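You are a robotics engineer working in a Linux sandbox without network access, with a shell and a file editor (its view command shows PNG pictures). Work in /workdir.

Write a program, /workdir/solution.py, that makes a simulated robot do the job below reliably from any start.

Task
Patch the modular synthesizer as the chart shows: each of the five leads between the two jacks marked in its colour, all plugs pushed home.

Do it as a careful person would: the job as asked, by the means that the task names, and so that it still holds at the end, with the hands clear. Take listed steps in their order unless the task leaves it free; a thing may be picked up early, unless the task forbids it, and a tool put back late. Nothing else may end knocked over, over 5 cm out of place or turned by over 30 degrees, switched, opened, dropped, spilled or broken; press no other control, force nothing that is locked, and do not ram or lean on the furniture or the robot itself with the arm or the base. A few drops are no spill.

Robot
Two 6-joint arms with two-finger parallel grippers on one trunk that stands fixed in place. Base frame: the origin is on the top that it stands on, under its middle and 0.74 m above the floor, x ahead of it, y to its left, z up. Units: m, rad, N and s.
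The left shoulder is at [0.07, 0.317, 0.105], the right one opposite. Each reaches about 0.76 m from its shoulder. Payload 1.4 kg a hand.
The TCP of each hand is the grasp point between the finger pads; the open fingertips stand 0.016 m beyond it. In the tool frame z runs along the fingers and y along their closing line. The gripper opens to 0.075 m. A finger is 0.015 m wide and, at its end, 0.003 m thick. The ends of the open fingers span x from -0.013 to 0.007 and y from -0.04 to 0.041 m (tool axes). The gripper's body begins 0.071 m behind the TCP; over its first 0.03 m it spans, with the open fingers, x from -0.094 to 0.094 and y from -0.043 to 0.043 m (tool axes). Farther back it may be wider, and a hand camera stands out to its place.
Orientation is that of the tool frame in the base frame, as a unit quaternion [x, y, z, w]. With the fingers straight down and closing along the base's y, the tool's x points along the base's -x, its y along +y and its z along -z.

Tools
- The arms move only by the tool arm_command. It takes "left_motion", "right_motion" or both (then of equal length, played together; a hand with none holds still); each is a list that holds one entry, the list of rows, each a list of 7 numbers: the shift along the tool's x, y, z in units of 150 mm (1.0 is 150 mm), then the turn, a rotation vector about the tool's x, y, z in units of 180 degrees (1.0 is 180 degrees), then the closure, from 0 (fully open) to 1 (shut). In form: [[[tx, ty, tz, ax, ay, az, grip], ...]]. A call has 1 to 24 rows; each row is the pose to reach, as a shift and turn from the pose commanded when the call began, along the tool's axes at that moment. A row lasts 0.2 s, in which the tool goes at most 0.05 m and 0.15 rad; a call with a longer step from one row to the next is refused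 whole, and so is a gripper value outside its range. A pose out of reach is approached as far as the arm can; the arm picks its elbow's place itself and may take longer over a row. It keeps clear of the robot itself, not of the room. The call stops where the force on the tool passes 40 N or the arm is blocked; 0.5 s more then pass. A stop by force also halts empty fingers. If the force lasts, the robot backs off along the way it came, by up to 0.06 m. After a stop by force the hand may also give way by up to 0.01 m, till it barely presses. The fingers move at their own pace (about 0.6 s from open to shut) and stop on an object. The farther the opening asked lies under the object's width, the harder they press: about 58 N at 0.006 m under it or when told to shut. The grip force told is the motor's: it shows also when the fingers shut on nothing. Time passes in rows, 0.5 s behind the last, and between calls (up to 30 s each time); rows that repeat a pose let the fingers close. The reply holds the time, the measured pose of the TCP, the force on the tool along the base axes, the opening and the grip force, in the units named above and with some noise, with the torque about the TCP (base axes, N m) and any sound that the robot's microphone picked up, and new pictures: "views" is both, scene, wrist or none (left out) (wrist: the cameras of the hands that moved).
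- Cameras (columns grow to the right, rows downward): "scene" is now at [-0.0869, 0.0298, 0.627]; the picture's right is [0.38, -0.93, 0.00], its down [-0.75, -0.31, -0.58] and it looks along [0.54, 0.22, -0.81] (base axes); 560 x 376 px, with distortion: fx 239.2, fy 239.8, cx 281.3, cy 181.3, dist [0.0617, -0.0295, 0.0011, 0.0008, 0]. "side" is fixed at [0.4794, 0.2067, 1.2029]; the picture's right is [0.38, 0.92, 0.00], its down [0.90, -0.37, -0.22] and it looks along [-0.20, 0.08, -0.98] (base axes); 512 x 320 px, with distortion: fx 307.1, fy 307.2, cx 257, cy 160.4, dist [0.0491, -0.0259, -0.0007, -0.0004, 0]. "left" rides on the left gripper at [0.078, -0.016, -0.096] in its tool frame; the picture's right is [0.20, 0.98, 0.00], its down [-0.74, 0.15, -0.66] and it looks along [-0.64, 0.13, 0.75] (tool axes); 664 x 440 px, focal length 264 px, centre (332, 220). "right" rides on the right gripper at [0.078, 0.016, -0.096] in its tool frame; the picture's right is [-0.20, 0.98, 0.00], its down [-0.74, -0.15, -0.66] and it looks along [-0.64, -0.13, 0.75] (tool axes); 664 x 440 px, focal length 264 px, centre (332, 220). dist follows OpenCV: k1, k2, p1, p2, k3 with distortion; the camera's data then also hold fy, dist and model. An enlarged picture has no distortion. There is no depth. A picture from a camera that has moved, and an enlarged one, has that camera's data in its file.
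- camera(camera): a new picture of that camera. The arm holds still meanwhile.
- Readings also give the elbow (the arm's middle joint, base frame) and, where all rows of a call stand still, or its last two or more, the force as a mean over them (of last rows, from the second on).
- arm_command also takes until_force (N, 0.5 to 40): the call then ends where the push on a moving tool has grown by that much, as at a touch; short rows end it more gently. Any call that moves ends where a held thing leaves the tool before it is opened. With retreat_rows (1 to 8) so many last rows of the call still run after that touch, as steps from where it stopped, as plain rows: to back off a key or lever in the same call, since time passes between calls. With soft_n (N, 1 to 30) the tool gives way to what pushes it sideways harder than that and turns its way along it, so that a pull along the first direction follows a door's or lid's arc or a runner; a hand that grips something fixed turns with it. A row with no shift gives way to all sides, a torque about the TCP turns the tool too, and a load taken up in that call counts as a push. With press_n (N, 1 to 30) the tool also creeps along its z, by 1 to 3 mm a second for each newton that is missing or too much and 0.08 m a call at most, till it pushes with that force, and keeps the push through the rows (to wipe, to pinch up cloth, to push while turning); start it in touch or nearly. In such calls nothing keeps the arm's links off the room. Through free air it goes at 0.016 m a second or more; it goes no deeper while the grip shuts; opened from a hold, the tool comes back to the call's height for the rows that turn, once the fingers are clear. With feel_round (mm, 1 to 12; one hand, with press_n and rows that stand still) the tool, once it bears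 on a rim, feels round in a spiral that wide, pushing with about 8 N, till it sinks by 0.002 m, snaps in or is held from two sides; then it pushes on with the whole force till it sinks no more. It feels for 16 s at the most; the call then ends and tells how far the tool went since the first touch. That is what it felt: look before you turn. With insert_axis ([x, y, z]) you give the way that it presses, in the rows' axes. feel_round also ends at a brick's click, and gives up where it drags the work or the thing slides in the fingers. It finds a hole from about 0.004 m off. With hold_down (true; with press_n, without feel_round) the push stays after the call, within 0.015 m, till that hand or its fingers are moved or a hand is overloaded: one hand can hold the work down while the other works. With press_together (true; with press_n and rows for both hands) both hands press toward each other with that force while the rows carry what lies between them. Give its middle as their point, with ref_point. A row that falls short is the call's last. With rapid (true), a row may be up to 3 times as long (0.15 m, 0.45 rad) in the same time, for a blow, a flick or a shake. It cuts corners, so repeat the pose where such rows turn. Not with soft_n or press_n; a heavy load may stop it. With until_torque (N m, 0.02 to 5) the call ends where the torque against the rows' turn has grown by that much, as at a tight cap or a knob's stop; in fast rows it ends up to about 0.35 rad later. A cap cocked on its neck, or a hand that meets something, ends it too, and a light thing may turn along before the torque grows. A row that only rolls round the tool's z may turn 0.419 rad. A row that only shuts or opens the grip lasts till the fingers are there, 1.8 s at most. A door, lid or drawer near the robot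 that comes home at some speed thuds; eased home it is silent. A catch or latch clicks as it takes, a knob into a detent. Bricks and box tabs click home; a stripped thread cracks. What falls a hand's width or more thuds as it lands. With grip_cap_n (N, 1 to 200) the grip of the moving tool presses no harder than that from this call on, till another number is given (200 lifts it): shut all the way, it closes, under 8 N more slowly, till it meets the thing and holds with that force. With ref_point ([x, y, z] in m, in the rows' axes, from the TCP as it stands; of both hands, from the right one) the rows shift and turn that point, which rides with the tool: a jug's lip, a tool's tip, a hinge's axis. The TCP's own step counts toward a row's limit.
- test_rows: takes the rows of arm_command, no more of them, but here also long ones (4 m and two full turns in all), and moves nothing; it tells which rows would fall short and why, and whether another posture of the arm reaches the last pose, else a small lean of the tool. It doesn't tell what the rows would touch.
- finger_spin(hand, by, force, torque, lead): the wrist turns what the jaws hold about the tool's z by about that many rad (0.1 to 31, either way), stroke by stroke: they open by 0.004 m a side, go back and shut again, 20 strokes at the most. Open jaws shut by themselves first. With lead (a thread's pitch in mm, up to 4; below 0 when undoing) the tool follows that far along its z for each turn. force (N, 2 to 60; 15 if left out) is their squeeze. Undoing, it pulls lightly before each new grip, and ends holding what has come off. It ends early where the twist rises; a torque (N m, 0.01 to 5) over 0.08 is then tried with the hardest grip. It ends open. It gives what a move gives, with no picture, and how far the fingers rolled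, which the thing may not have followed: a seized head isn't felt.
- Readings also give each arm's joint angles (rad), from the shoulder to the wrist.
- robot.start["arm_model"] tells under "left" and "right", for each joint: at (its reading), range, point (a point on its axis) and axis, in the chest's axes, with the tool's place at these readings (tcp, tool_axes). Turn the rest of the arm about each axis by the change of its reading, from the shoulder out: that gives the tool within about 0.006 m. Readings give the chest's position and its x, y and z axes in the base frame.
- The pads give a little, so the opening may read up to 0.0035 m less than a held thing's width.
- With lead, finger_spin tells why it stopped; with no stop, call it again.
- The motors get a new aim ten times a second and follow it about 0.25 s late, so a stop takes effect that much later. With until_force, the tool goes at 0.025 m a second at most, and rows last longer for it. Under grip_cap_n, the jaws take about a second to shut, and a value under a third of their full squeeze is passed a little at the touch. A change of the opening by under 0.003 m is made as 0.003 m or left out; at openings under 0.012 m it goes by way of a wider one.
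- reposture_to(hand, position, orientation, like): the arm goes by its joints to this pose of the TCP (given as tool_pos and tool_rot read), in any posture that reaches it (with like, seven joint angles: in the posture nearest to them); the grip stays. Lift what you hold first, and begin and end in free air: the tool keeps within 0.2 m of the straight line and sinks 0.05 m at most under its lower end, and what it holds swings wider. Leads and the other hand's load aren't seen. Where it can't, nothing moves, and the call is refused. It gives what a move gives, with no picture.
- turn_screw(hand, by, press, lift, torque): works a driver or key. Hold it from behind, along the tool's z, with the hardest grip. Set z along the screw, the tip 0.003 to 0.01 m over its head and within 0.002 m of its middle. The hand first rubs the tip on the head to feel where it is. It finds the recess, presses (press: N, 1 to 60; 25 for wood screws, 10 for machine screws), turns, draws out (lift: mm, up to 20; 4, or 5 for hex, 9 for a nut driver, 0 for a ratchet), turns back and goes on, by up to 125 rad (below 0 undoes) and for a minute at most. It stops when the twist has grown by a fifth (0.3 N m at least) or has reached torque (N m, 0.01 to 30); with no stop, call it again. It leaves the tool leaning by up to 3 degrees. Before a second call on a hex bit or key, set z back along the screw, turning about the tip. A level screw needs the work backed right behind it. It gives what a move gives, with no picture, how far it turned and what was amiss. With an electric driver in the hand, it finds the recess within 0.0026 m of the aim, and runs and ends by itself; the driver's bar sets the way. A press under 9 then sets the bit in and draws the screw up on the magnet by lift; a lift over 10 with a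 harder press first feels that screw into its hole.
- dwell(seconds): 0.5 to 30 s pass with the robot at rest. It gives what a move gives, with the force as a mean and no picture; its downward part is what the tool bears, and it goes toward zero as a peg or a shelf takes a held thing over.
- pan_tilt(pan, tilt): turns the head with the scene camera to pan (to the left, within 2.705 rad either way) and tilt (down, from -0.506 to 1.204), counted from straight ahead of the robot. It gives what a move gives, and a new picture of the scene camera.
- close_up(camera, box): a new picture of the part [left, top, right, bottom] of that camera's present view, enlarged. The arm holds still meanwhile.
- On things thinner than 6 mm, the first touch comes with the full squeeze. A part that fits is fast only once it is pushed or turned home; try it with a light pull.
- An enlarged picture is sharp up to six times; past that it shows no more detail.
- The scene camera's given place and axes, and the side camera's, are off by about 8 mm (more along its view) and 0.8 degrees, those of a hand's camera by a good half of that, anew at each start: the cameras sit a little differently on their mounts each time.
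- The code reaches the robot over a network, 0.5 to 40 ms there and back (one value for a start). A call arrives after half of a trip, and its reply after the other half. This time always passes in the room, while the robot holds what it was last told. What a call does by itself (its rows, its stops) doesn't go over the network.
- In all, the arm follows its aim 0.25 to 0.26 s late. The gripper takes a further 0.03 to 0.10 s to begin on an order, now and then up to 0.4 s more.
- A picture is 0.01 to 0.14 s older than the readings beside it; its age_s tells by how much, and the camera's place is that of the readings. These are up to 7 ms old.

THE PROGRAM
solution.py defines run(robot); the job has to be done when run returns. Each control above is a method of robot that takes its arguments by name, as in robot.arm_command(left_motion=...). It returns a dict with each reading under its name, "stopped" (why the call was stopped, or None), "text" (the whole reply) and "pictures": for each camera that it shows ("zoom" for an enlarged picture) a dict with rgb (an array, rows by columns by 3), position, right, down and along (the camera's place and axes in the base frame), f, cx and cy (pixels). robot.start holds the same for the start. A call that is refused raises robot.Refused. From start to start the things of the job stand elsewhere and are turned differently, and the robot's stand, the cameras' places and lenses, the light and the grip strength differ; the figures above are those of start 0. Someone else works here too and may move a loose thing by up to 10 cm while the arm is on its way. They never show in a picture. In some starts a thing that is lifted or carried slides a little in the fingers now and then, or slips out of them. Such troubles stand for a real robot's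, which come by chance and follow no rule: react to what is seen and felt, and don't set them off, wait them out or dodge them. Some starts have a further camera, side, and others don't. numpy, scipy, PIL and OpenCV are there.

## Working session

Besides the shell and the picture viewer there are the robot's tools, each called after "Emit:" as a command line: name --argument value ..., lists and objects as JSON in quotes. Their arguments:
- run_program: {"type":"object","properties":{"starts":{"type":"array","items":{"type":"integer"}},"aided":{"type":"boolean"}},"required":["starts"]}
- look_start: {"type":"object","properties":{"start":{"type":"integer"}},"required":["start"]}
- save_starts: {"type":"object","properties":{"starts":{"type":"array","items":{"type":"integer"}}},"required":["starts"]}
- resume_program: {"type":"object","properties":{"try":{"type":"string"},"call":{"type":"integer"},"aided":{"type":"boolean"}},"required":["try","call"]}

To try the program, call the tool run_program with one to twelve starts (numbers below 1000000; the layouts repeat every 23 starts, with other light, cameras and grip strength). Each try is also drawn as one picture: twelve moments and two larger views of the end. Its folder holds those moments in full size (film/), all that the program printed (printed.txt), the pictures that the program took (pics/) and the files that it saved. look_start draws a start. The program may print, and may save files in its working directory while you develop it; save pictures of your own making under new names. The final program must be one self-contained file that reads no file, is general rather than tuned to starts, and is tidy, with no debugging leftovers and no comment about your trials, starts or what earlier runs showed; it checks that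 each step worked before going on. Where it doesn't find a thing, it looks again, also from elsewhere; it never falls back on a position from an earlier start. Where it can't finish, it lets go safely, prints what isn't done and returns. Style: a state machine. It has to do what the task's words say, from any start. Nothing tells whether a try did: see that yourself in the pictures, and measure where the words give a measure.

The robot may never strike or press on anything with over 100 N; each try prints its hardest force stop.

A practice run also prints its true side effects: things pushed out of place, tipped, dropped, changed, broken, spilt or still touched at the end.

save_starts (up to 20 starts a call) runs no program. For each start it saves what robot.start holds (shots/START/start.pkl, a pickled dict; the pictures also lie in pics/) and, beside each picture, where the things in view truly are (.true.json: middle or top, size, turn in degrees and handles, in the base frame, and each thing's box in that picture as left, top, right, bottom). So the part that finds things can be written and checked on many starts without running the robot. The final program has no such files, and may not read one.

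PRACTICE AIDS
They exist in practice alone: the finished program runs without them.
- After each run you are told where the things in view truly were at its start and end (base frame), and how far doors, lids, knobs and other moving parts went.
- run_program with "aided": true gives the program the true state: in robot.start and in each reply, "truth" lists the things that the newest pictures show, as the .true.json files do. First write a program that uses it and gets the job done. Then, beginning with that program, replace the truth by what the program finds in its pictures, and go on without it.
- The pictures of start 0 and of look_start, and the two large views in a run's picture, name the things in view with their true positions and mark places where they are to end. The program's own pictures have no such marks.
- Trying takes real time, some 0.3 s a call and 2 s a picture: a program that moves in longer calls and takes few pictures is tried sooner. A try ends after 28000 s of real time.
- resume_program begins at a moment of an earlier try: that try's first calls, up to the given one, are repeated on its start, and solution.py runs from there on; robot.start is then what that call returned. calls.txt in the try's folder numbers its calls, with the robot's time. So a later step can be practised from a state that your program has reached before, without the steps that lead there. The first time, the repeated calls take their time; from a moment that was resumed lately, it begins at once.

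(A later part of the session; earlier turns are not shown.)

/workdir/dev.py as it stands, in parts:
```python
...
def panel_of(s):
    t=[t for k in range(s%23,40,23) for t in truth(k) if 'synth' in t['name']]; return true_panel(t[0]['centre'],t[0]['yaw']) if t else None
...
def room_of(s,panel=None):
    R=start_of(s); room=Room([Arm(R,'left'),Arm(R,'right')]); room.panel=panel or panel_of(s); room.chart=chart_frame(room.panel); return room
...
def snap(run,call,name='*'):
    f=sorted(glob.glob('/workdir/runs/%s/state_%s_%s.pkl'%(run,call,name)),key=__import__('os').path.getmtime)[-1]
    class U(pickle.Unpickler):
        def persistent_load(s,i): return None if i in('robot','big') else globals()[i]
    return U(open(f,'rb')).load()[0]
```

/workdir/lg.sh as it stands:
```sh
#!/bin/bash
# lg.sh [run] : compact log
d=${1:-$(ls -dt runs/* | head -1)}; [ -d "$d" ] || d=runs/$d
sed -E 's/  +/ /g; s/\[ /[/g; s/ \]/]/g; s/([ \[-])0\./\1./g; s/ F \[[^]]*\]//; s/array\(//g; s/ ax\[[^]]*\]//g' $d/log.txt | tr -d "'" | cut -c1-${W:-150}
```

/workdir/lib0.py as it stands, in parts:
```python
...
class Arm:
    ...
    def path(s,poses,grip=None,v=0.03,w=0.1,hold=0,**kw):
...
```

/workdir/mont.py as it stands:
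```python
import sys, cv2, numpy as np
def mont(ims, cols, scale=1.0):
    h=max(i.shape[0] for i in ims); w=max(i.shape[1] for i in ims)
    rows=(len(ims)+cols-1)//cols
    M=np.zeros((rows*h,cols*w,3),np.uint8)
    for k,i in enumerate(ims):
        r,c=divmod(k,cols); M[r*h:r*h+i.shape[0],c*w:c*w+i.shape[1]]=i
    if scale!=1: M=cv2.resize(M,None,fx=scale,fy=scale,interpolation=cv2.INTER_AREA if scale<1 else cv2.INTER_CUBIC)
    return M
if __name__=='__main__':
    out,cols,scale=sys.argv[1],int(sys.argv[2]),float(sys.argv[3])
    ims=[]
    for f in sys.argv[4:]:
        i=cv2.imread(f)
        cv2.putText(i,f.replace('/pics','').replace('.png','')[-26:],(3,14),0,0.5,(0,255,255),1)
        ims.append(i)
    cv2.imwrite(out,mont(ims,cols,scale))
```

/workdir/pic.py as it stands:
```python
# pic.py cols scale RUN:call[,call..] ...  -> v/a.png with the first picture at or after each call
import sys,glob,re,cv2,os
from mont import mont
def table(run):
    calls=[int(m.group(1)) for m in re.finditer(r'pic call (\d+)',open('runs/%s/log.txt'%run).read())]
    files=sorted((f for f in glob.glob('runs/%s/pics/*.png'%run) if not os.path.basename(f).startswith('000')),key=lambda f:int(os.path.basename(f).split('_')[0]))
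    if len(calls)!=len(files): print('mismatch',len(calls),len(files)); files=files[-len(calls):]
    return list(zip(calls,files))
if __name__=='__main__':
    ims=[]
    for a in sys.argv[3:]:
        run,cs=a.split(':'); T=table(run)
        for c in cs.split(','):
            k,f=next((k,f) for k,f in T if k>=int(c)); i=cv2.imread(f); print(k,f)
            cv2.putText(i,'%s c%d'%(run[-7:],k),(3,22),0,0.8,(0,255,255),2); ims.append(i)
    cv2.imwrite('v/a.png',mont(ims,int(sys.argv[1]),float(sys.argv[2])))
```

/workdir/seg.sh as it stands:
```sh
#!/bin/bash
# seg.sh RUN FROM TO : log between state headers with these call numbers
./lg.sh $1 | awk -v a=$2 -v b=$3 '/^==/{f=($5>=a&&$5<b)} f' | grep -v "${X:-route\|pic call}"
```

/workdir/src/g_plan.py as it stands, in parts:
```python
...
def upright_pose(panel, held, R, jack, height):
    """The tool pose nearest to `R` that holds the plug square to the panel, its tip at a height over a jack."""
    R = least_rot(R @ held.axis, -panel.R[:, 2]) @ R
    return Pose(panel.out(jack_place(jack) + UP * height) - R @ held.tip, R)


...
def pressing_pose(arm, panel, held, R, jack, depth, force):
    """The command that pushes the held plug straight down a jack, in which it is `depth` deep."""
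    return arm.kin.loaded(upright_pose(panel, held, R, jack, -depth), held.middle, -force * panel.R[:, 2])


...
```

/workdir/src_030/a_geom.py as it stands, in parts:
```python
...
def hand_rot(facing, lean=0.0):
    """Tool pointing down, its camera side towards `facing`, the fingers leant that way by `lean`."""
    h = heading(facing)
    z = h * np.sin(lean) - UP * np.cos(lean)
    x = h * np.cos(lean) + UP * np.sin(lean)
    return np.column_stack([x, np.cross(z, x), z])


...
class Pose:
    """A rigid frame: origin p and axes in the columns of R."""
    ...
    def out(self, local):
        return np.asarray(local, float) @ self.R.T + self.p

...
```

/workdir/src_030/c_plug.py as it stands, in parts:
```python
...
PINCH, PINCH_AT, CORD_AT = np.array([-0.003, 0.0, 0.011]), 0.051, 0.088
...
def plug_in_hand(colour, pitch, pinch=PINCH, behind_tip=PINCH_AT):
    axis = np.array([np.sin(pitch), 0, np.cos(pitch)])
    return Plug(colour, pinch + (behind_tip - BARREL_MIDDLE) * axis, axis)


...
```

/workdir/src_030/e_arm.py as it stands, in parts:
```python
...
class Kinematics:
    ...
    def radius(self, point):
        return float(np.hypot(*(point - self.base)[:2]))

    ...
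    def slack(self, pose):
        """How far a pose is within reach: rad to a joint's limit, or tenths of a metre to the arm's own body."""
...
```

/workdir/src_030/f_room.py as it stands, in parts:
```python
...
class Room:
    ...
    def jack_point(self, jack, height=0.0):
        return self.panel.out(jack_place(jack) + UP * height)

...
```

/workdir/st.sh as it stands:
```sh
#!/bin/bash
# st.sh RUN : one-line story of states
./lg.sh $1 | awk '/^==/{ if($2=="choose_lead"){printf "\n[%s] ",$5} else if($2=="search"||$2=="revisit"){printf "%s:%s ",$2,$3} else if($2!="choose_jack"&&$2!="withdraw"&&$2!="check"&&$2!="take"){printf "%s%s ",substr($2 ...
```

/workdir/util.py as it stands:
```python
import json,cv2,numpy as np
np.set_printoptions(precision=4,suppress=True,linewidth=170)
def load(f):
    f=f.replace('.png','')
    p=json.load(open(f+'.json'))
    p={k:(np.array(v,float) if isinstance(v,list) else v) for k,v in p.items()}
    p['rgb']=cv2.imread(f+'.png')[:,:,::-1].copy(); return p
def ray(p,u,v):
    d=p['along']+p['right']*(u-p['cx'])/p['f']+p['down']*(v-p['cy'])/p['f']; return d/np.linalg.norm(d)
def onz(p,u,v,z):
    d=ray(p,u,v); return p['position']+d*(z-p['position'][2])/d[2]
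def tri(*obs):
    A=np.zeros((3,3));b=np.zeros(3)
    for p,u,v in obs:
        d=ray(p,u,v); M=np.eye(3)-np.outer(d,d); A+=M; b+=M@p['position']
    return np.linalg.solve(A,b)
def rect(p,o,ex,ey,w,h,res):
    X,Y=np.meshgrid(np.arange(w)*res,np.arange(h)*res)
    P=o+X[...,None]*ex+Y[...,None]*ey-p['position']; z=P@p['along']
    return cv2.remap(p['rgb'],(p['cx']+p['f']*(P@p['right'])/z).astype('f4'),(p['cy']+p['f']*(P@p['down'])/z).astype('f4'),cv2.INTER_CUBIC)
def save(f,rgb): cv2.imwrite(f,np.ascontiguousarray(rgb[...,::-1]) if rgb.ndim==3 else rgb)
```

```bash
cd /workdir && awk '{a=$7+0; if($4+0<0 && !(a>25||a<-25||$7=="HITCH")) print}' /tmp/piv.txt | sed 's/ o\.[0-9]*//; s/ s[01]\.[0-9]*//g' | awk '{printf "%s;  ", $0; if(NR%2==0) print ""}' | cut -c1-170; python3 - <<'E'
import sys; sys.path.insert(0,'/workdir')
import os; os.chdir('/workdir')
from pic import table,mont
import cv2
ims=[]
for run,a,b in (('030_start1',57,75),('030_start1',1099,1133),('030_start6',1359,1390),('030_start6',1846,1878),('030_start6',1948,1973),('030_start8',111,130),('030_start8',331,352),('030_start4',1681,1720)):
    T=[(k,f) for k,f in table(run) if a<k<=b and 'zoom' in f]; k,f=T[0]; i=cv2.imread(f); cv2.putText(i,'%s c%d'%(run[-7:],k),(3,22),0,0.8,(0,255,255),2); ims.append(i)
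cv2.imwrite('v/a.png',mont(ims,4,0.5))
E
```

```text
1:183 y -63 -> 2 | .132, .14 | -4 53 [-10. 21.] L0.048 .000 w-111;  1:257 y -85 -> 0 | .13 , | -5 75 [-10. 16.] L0.052 .000 w132;  
1:421 p -77 -> 0 | .129, .145, | -5 57 [-20. 17.] L0.056 .000 w-136;  1:520 p -93 -> -1 | .127, .142, | -5 83 [-10. 13.] L0.049 .000 w144;  
1:767 g -74 -> 5 | .155, .422, | -5 54 [-20. 21.] L0.043 .000 w-146;  1:1187 b -71 -> 12 | .129, .143, | -5 51 [-20. 21.] L0.046 .000 w159;  
1:1380 r -87 -> 4 | .156, .422, | -5 77 [-10. 21.] L0.049 .000 w-161;  4:64 y -55 -> 3 | .148, .104, | 2 55 [. 21.] L0.050 .000 w-109;  
4:120 y -50 -> -4 | .283, .401, | -78 50 [. 13.] L0.049 .000 w-23;  4:790 p -71 -> 5 | .149, .084, | 2 51 [-20. 21.] L0.057 .000 w-136;  
4:1321 g -71 -> 5 | .239, .393, | -65 61 [-10. 21.] L0.046 .000 w-150;  6:82 y -74 -> 3 | .139, .136, | 4 64 [-10. 19.] L0.052 .000 w-120;  
6:244 y -76 -> 1 | .14 , | 1 76 [. 13.] L0.047 .000 w132;  6:382 p -69 -> 8 | .134, .134, | 1 59 [-10. 18.] L0.047 .000 w-106;  
6:474 p -71 -> 0 | .137, .135, | 1 61 [-10. 12.] L0.045 .000 w138;  6:651 g -69 -> 6 | .295, .454, | -70 59 [-10. 20.] L0.046 .000 w25;  
6:1559 b -71 -> 1 | .134, .139, | 1 51 [-20. 21.] L0.045 .000 w-114;  6:1670 b -41 -> 4 | .136, .139, | 1 51 [10. 21.] L0.045 .000 w161;  
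6:2086 r -72 -> 10 | .134, .431, | 1 62 [-10. 21.] L0.046 .000 w134;  7:120 y -72 -> -3 | .128, .09 | 1 52 [-20. 12.] L0.049 .000 w145;  
8:158 y -32 -> 5 | .148, .167, | -3 42 [10. 20.] L0.049 .000 w129;  8:352 p -69 -> 1 | .15 , | -3 49 [-20. 16.] L0.052 .000 w136;  
8:563 g -93 -> 0 | .159, .461, | -3 83 [-10. 21.] L0.049 .000 w-146;  9:102 y -41 -> -1 | .319, .118, | 66 51 [10. 14.] L0.067 .000 w130;  
9:729 g -38 -> 6 | .143, .174, | 3 48 [10. 21.] L0.057 .000 w126;  9:955 b -71 -> 5 | .148, .137, | 3 51 [-20. 21.] L0.049 .000 w152;  
9:1159 r -68 -> 5 | .301, .455, | -68 58 [-10. 20.] L0.051 .000 w-157;  10:464 p -76 -> 0 | .15 , | 4 66 [-10. 17.] L0.048 .000 w152;  
10:641 g -67 -> 9 | .276, .411, | -67 57 [-10. 21.] L0.049 .000 w-150;  10:861 b -68 -> 8 | .15 , | 4 48 [-20. 21.] L0.047 .000 w159;  
10:1071 r -53 -> 1 | .295, .413, | -76 53 [. 14.] L0.061 .000 w-146;  10:1573 y -66 -> -1 | .149, .11 | 4 56 [-10. 12.] L0.052 .000 w153;  
11:99 y -73 -> -2 | .162, .13 | 7 63 [-10. 13.] L0.043 .000 w137;  11:590 g -90 -> 4 | .287, .46 | -64 80 [-10. 21.] L0.050 .000 w-142;  
11:1009 b -66 -> 5 | .159, .127, | 7 56 [-10. 21.] L0.043 .000 w151;  11:1225 r -72 -> 6 | .267, .452, | -64 52 [-20. 17.] L0.051 .000 w-157;  
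11:1361 p -74 -> 3 | .15 , | 7 64 [-10. 18.] L0.050 .000 w232;  
```

View /workdir/v/a.png

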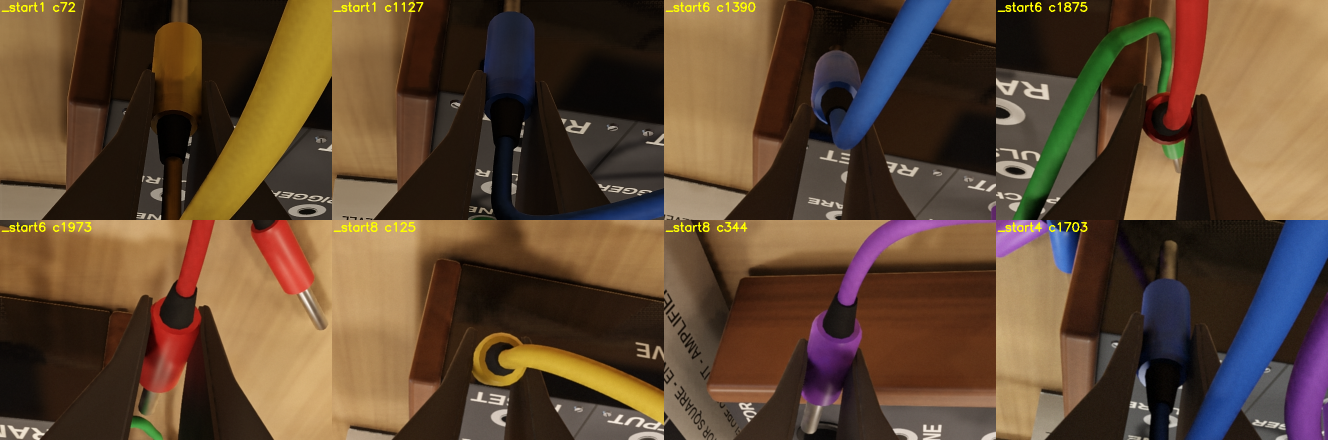

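```bash
cd /workdir && for a in "8 331 352" "8 111 130" "6 1948 1973" "1 57 75" "1 1099 1133"; do set -- $a; echo "# $a"; X="route\|pic call\|stance\| T t" W=120 ./seg.sh 030_start$1 $2 $3 | grep -v "^==" | sed -E 's/^ l t[0-9.]+ //; s/ z \[[^]]*\]//; s/held [a-z]+ \[[^]]*\] dir[-0-9]+//' | head -17; done; grep -h "panel" runs/030_start8/log.txt | sed -n '1p;3p;5p' | cut -c1-80;  grep -h "panel" runs/030_start1/log.txt | sed -n '1p;4p;6p' | cut -c1-80; sed -n 1,22p src/b_panel.py
```

```text
# 8 331 352
 pivot ([.298, .125, .031]), push, 68, slant, 59, [-10., 16.]), L0.052, strain .000 w129)
p [.269 .066 .071] f-111 err [-1.3 . -1.6] o .0131 5.3
p [.279 .087 .071] f-111 err [-.1 -.6 -2.2] o .0131 5.7
p [.282 .097 .082] f-111 err [-1.5 -.3 -3.4] o .0131 5.6
p [.285 .104 .089] f-111 err [-.6 .6 -2.6] o .0131 5.4
p [.289 .108 .096] f-111 err [.4 -2.6 .7] o .0131 5.4
p [.289 .113 .096] f-112 err [-.4 . -.7] o .0131 5.8
p [.288 .112 .096] f-111 err [-1. . -.6] o .0131 5.5
  pitch-68 s0.91 tip [-.0486 -.0037 .0333]
p [.292 .122 .094] f-111 err [-1.3 -1. -1.8] o .0131 5.8
  pitch-68 s0.89 tip [-.0494 -.0035 .0338]
p [.296 .134 .096] f-111 err [-1.5 -.1 -.8] o .0131 5.6
  pitch-68 s0.89 tip [-.0489 -.0032 .0333]
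p [.3 .143 .095] f-111 err [-1.5 -1.8 -1.] o .0131 5.6
p [.301 .144 .095] f-111 err [-1.3 -1.3 -1.] o .0124 51.1
p [.292 .121 .095] f-111 err [.1 .6 -1.4] o .0124 49.9
  pitch-69 s0.94 tip [-.0498 -.0032 .034]
# 8 111 130
 pivot ([.148, .167, .031]), push, -3, slant, 51, [-20., 20.]), L0.052, strain .000 w129)
p [.086 .173 .075] f176 err [-.8 -1. -.6] o .0133 5.2
p [.11 .173 .074] f176 err [-.9 .3 -1.2] o .0133 5.4
p [.118 .172 .083] f176 err [-1.5 -.3 -.9] o .0133 5.2
p [.123 .172 .088] f176 err [-2.5 . -.3] o .0133 5.5
p [.124 .174 .092] f176 err [-6.7 2.2 .2] o .0133 5.0
p [.123 .174 .091] f175 err [-8.8 3. -1.1] o .0133 5.0
p [.122 .174 .089] f175 err [-8.7 3.1 -1.9] o .0133 4.9
  pitch-40 s0.79 tip [-.0367 -.0033 .0482]
p [.125 .175 .088] f175 err [-17.4 4.1 -3.] o .0133 5.1
  pitch-38 s0.77 tip [-.0355 -.0025 .0496]
p [.126 .175 .088] f175 err [-17.3 4.2 -2.9] o .0124 49.6
p [.099 .171 .09] f176 err [-1.4 -2.2 -.8] o .0124 49.8
  pitch-37 s0.78 tip [-.0349 -.003 .0499]
# 6 1948 1973
 pivot ([.134, .431, .033]), push, 1, slant, 68, [-10., 21.]), L0.049, strain .000 w96)
p [.062 .436 .056] f-178 err [-.2 1. .6] o .0133 5.9
p [.082 .436 .056] f-178 err [-3.8 .3 1.] o .0133 5.4
p [.084 .436 .058] f-178 err [-6.8 .4 2.5] o .0133 5.7
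p [.084 .436 .059] f-178 err [-9.5 .3 3.4] o .0133 5.4
p [.094 .436 .071] f-178 err [-5.3 .3 .8] o .0133 5.2
p [.098 .437 .078] f-178 err [-10.4 .7 .6] o .0133 5.7
p [.099 .437 .082] f-177 err [-18.8 .2 -.1] o .0133 5.0
p [.099 .437 .083] f-177 err [-18.3 .2 .5] o .0126 53.9
p [.073 .437 .083] f-178 err [-1.2 1.4 1.3] o .0126 53.9
  pitch-67 s0.85 tip [-.0492 -.0068 .0243]
# 1 57 75
 pivot ([.132, .14 , .034]), push, -4, slant, 59, [-10., 21.]), L0.048, strain .000 w-123)
p [.066 .146 .068] f175 err [.2 -. 2.] o .0133 5.7
p [.081 .147 .068] f175 err [-8.3 2.6 2.1] o .0133 5.3
p [.09 .146 .079] f175 err [-8.8 2.4 2.1] o .0133 3.8
p [.099 .146 .082] f175 err [-6. 3.2 .2] o .0133 4.4
p [.109 .145 .086] f174 err [-3.8 2.6 .4] o .0133 4.3
p [.112 .145 .086] f175 err [-4.5 2.7 -.2] o .0133 4.4
p [.112 .145 .085] f174 err [-3.9 2.4 -.4] o .0133 4.5
  pitch6 s0.85 tip [.0129 .0005 .0623]
p [.112 .144 .085] f174 err [-4. 2.2 -.3] o .0124 49.7
p [.086 .144 .085] f175 err [-.5 -1.1 -.2] o .0124 50.1
  pitch77 s0.61 tip [.0399 .0031 .015]
# 1 1099 1133
 pivot ([.129, .143, .036]), push, -5, slant, 62, [-10., 21.]), L0.046, strain .000 w162)
p [.064 .149 .066] f174 err [.1 -.2 .5] o .0133 5.7
p [.082 .149 .066] f174 err [-6.6 1.4 .2] o .0133 5.9
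p [.083 .149 .067] f174 err [-8.2 1.8 1.4] o .0133 5.9
p [.09 .148 .079] f174 err [-6.7 1.1 1.3] o .0133 4.8
p [.1 .147 .084] f174 err [-3.6 1.4 .6] o .0133 3.7
p [.108 .147 .087] f174 err [-3. 1.7 .] o .0133 3.9
p [.112 .145 .088] f174 err [-2.4 .6 .2] o .0133 4.4
p [.111 .146 .088] f174 err [-2.4 1.3 .6] o .0133 4.1
  pitch7 s0.72 tip [.0152 .0004 .0648]
p [.111 .146 .088] f174 err [-2.6 .9 .6] o .0124 48.9
p [.086 .147 .087] f174 err [-.5 -.5 .1] o .0124 49.7
  pitch1 s0.38 tip [.008 .0012 .0669]
HITCH no plug seen in the hand
p [.086 .147 .087] f174 err [-.4 -.5 .1] o .0124 49.9
      panel [0.2191 0.3219 0.0705] [0.2 0.2 2.3] 15
      panel [0.2252 0.3022 0.0575] [-0.   1.3 -3.6] 10
      panel [0.2253 0.3029 0.0578] [-0.1  1.2 -3.3] 11
      panel [0.2133 0.2737 0.0638] [-0.6  0.4 -4.8] 15
      panel [0.2135 0.2696 0.073 ] [-1.6 -0.9 -5.4] 9
      panel [0.2131 0.2709 0.073 ] [-1.6 -0.9 -5.4] 7


# ------------------------------------------------------------------ the synthesizer's panel

COLUMN_PITCH, ROW_PITCH = 0.062, 0.044
PANEL_Z, RING_RADIUS = 0.066, 0.008
CASE_X, CASE_Y = (-0.067, 0.123), 0.167
JACKS = [(column, row) for column in range(5) for row in range(3)]


def jack_place(jack):
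    """A jack in the panel's frame: origin at the middle jack, x away from the robot, y to its left."""
    return np.array([(1 - jack[1]) * ROW_PITCH, (2 - jack[0]) * COLUMN_PITCH, 0.0])


JACK_PLACES = np.array([jack_place(jack) for jack in JACKS])


def whiteness(view):
    return np.log(view.rgb.min(axis=2).astype(np.float32) + 12.0)
```

```bash
cd /workdir
python3 - <<'E'
import sys; sys.path.insert(0,'/workdir')
import os; os.chdir('/workdir')
from pic import table,mont
import cv2
ims=[]
for run,a in (('030_start1',75),('030_start1',1130),('030_start4',1706),('030_start6',1878),('030_start10',81),('030_start6',895),('030_start8',1365),('030_start4',847),('030_start11',1449)):
    k,f=next((k,f) for k,f in table(run) if k>=a); i=cv2.imread(f); i=cv2.resize(i,(664,440)); cv2.putText(i,'%s c%d'%(run[-7:],k),(3,22),0,0.8,(0,255,255),2); ims.append(i)
cv2.imwrite('v/a.png',mont(ims,3,0.66))
E
for a in "10 80 90" "6 721 740" "8 1364 1372" "4 846 850" "11 1448 1452"; do set -- $a; X="route\| T t" W=150 ./seg.sh 030_start$1 $2 $3 | grep -m1 "pic call"; done
```

```text
 pic call 81 close_up scene (y, [.205, .232, .074], 0) (y, [.318, .061, .008], 82)
 pic call 731 close_up left (g, [.198, .345, .074], 0) (g, [.241, .469, .03], 40)
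 pic call 1370 close_up left (r, [.204, .505, .008], 82) (r, [.266, .377, .074], 1)
 pic call 847 close_up scene (p, [.2, .04, .008], 83) (p, [.173, .165, .074], 0)
 pic call 1449 close_up scene (p, [.174, .208, .074], 1) (p, [.149, .154, .007], 90)
```

View /workdir/v/a.png

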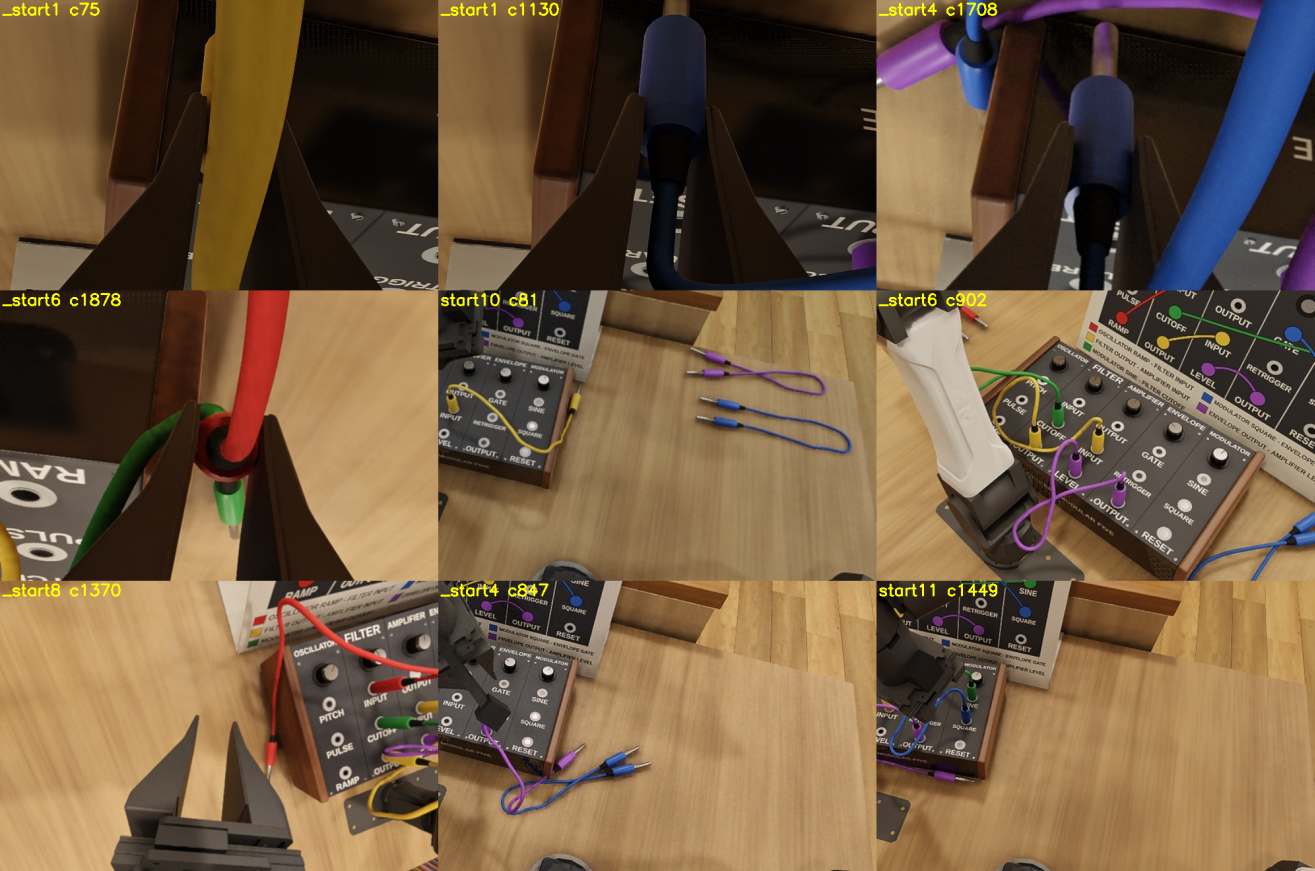

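```bash
cd /workdir
for s in 9 10; do ./st.sh 030_start$s | grep "^\[\(6[0-9][0-9]\|1[56][0-9][0-9]\)\]" | cut -c1-330 | head -4; done; X="route\|pic call\| T t" W=135 ./seg.sh 030_start10 1625 1660 | sed -E 's/^ l t[0-9.]+ //' | grep -v "^p .*o \.0[23]" | head -32; ./lg.sh 030_start9 | grep -B4 -A2 "HITCH.*force" | cut -c1-170 | head -12; grep -i "force stop\|hardest" runs/030_start9/*.txt | head -3 | cut -c1-200
```

```text
[669] insp 
[695] search:green appr turn729 turn765 carr take781 alig ente regr pres lift 
[618] search:green appr turn641 turn662 carr take677 alig ente regr pres lift 
[1503] search:yellow appr search:yellow appr search:yellow appr appr appr turn1573 turn1608 carr take1625 alig ente regr regr regr regr regr pres regr <<too many tries to press the >> reco lift 
[1689] insp <<SNAG>> shed lift 
== take_aim yellow call 1625 t1992
 held yellow [-.0002 -.0001 .0169] dir143 pitch0 s0.97 tip [-.0008 .0004 .0644]
 panel [.2071 .2352 .053] [3. 3.4 5.] 5
== align yellow call 1627 t1992
p [.154 .294 .135] z [.03 .01 -1.] f113 err [-.2 1.8 2.7] o .0125 49.8
p [.159 .291 .129] z [-.03 .04 -1.] f113 err [-.5 2.4 .8] o .0125 49.4
p [.162 .289 .128] z [-.08 .06 -1.] f112 err [-.6 2.1 .3] o .0125 50.6
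 panel [.2057 .2347 .0588] [2.9 3.3 4.1] 5
 tip [.6 -1.1 -.5] tilt [-.2 -.] k0.0
p [.157 .292 .134] z [.04 -. -1.] f112 err [1.5 .6 .5] o .0125 50.0
 panel [.207 .2348 .0572] [2.8 2.6 4.5] 5
 tip [1.3 -1.8 8.] tilt [5.6 -3.7] k0.0
p [.157 .292 .132] z [-.01 .03 -1.] f113 err [.1 1.4 .3] o .0125 49.9
 panel [.207 .2348 .0575] [3. 2.6 4.5] 4
 tip [-.9 .9 4.6] tilt [3. -1.7] k0.0
p [.158 .291 .133] z [-. .03 -1.] f113 err [.1 .7 .6] o .0125 50.6
 panel [.2066 .2349 .0578] [2.9 2.7 4.2] 5
 tip [. -1. 5.5] tilt [3.5 -1.7] k0.0
p [.158 .292 .133] z [-. .03 -1.] f113 err [.3 .5 .7] o .0125 49.8
 panel [.207 .2354 .0574] [3. 2.6 4.6] 4
 tip [-. -.1 6.1] tilt [3.2 -1.8] k0.0
== enter yellow call 1639 t1999
p [.161 .291 .118] z [-.06 .05 -1.] f113 err [.5 .6 3.9] o .0125 50.1
 tip [.4 -.2 -8.7] tilt [.4 -.4] k0.0
p [.161 .29 .115] z [-.07 .05 -1.] f113 err [-.2 5.7 9.3] o .0125 50.5
p [.16 .291 .116] z [-.07 .06 -1.] f112 err [-.4 1.2 -.5] o .0125 50.4
 panel [.2062 .2342 .0584] [3. 3. 4.2] 5
 tip [-.8 .8 -12.1] tilt [-.3 -.1] k0.0
== check yellow call 1643 t2004
 panel [.2066 .2345 .0586] [3. 2.9 4.6] 3
 standing (1, 2) rise .0191 s0.84
== regrip yellow call 1645 t2005
```

```bash
cd /workdir && ls runs/030_start1/film | tail -4; python3 - <<'E'
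import sys; sys.path.insert(0,'/workdir')
import os; os.chdir('/workdir')
from pic import table,mont
import cv2
ims=[]
for run,a in (('030_start1',1484),('030_start10',1700),('030_start9',690)):
    T=table(run); k,f=next(((k,f) for k,f in T if k>=a),T[-1]); i=cv2.imread(f); i=cv2.resize(i,(664,440)); cv2.putText(i,'%s c%d'%(run[-7:],k),(3,22),0,0.8,(0,255,255),2); ims.append(i)
cv2.imwrite('v/a.png',mont(ims,3,0.75))
E
X="route\|pic call\| T t" W=135 ./seg.sh 030_start9 630 720 | grep "^==\|held\|stance\|HITCH\|panel\|standing" | sed -E 's/held [a-z]+ \[[^]]*\] dir[-0-9]+//' | head -40
```

```text
08_815s.png
09_1005s.png
10_1245s.png
11_1477s.png
== take_aim green call 631 t596
  pitch-8 s0.52 tip [-.0137 -.0001 .0615]
 panel [.2082 .2855 .0655] [1.4 1.6 3.] 7
== align green call 633 t596
 panel [.2088 .2854 .0663] [1.5 1.6 2.9] 7
 panel [.2088 .2849 .0661] [1.5 1.6 2.8] 6
 panel [.2095 .2847 .066] [1.5 1.6 2.8] 6
 panel [.2096 .284 .0658] [1.5 1.4 2.7] 7
 panel [.2099 .2849 .0659] [1.4 1.5 2.9] 7
== enter green call 645 t603
 panel [.21 .2848 .0662] [1.6 1.5 3.] 6
== check green call 649 t608
 panel [.2088 .2847 .0668] [1.6 1.6 2.9] 4
 standing (4, 0) rise -.0000 s0.00
== regrip green call 651 t608
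== check green call 655 t612
 panel [.2097 .2833 .0646] [1.3 1.5 2.9] 6
 standing (4, 0) rise -.0000 s0.00
== regrip green call 657 t613
HITCH the plug has left the jack
== recover green call 661 t617
== lift_clear green call 662 t618
== choose_lead green call 669 t622
== inspect green call 669 t622
 panel [.2124 .2824 .0536] [-.4 .1 3.9] 12 {(0, 0): 1.0, (0, 1): 1.0, (0, 2): 1.0, (1, 0): 1.0, (2, 0): 1.0, (2, 2): .85, (3, 0): .54, 
 standing (1, 2) rise .0005 s0.86
 standing (2, 1) rise .0007 s0.82
 standing (2, 2) rise .0000 s0.00
 standing (3, 2) rise .0000 s0.00
 standing (1, 1) rise .0003 s0.93
 standing (4, 0) rise .0000 s0.00
 standing (3, 0) rise .0000 s0.00
 standing (4, 1) rise .0000 s0.00
 standing (0, 2) rise .0000 s0.00
 standing (1, 0) rise .0000 s0.00
== choose_lead green call 695 t642
== search green call 695 t642
== approach green call 710 t657
```

View /workdir/v/a.png

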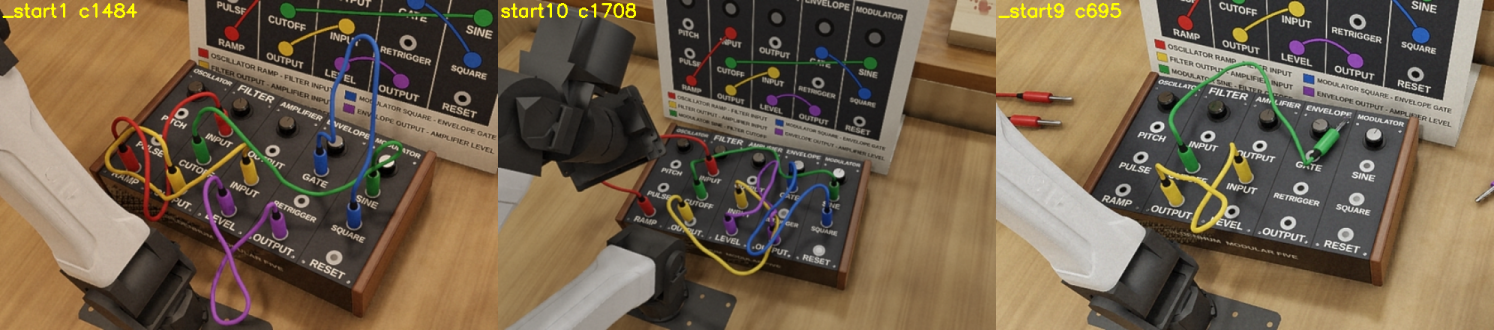

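```bash
cd /workdir && X="route\|pic call\| T t" W=150 ./seg.sh 030_start10 1645 1657 | sed -E 's/^ l t[0-9.]+ //' | head -16; grep -n "stopped\|force" runs/030_start9/log.txt | cut -c1-60,130-330 | head -5
cat > t26.py <<'E'
exec(open('dev.py').read())
j=snap('030_start4',148); arm=j.left; kin=arm.kin
for r in (0.085,0.095,0.105,0.115,0.13):
    panel=Pose([0.07+r+0.044,0.317-0.062,0.066],np.eye(3)); out=[]
    for f in (110,140,180):
        ok=[p for p in range(-24,25,2) if all(kin.slack(upright_pose(panel,plug_in_hand('red',np.radians(p)),hand_rot(np.radians(f),-np.radians(p)),(1,2),h))>0.0 for h in (0.004,-0.012))]
        pr=[p for p in range(-30,25,2) if kin.slack(pressing_pose(arm,panel,plug_in_hand('red',np.radians(p),PINCH,0.054),hand_rot(np.radians(f),-np.radians(p)),(1,2),0.03,30))>0 and kin.slack(upright_pose(panel,plug_in_hand('red',np.radians(p),PINCH,0.054),hand_rot(np.radians(f),-np.radians(p)),(1,2),-0.012))>0]
        out.append('f%d entry %s press %s'%(f,ok and (ok[0],ok[-1]),pr and (pr[0],pr[-1])))
    print(r,*out,sep=' | ')
print([ (s,round(room_of(s).arms[0].kin.radius(room_of(s).jack_point((1,2))),3),round(room_of(s).arms[0].kin.radius(room_of(s).jack_point((2,2))),3),round(room_of(s).arms[0].kin.radius(room_of(s).jack_point((0,2))),3)) for s in range(23) if panel_of(s)])
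E
python3 t26.py
```

```text
== regrip yellow call 1645 t2005
p [.166 .284 .121] z [-.08 .23 -.97] f104 err [5.8 -3.5 4.7] o .0264 .3
p [.163 .285 .119] z [-.09 .24 -.97] f104 err [7.2 -5.9 6.2] o .0264 .1
p [.161 .284 .118] z [-.11 .23 -.97] f104 err [5.3 -6.8 4.9] o .0 35.8
== check yellow call 1649 t2008
p [.164 .286 .117] z [-.09 .24 -.97] f104 err [8.4 -5.5 3.8] o .0255 .2
 panel [.2082 .2387 .0596] [3.9 2.3 4.4] 4
 standing (1, 2) rise .0165 s0.59
== regrip yellow call 1651 t2010
p [.165 .287 .117] z [-.09 .24 -.97] f103 err [10.5 -9.9 3.3] o .0255 .0
p [.165 .287 .116] z [-.09 .25 -.96] f103 err [10.7 -12.6 1.5] o .0258 .1
p [.16 .286 .115] z [-.11 .24 -.96] f103 err [6.3 -13.5 1.] o .0 39.3
== check yellow call 1655 t2013
p [.164 .288 .115] z [-.09 .25 -.96] f104 err [10.2 -11.4 1.] o .0258 .1
 panel [.2086 .2388 .0599] [4. 2.1 4.4] 4
 standing (1, 2) rise .0164 s0.69
0.085 | f110 entry [] press [] | f140 entry (-6, 12) press (-18, -4) | f180 entry (-8, -4) press (-18, -12)
0.095 | f110 entry (-8, 12) press (-24, -10) | f140 entry (-10, 24) press (-22, 0) | f180 entry (-10, 2) press (-20, -8)
0.105 | f110 entry (-14, 18) press (-30, -6) | f140 entry (-14, 24) press (-24, 2) | f180 entry (-12, 6) press (-20, -6)
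0.115 | f110 entry (-18, 22) press (-30, -2) | f140 entry (-16, 24) press (-24, 4) | f180 entry (-14, 10) press (-20, -4)
0.13 | f110 entry (-24, 24) press (-30, 4) | f140 entry (-18, 24) press (-24, 8) | f180 entry (-14, 16) press (-20, 0)
[(0, 0.129, 0.1, 0.176), (1, 0.122, 0.11, 0.159), (2, 0.113, 0.143, 0.113), (3, 0.119, 0.15, 0.116), (4, 0.104, 0.13, 0.113), (5, 0.122, 0.105, 0.162), (6, 0.102, 0.099, 0.137), (7, 0.101, 0.136, 0.097), (8, 0.137, 0.118, 0.177), (9, 0.107, 0.107, 0.137), (11, 0.103, 0.11, 0.13), (12, 0.114, 0.136, 0.124), (13, 0.124, 0.123, 0.153), (14, 0.097, 0.096, 0.132), (15, 0.123, 0.122, 0.151), (16, 0.114, 0.114, 0.144), (17, 0.141, 0.106, 0.191), (19, 0.103, 0.141, 0.096), (20, 0.095, 0.128, 0.097), (22, 0.12, 0.148, 0.121)]
```

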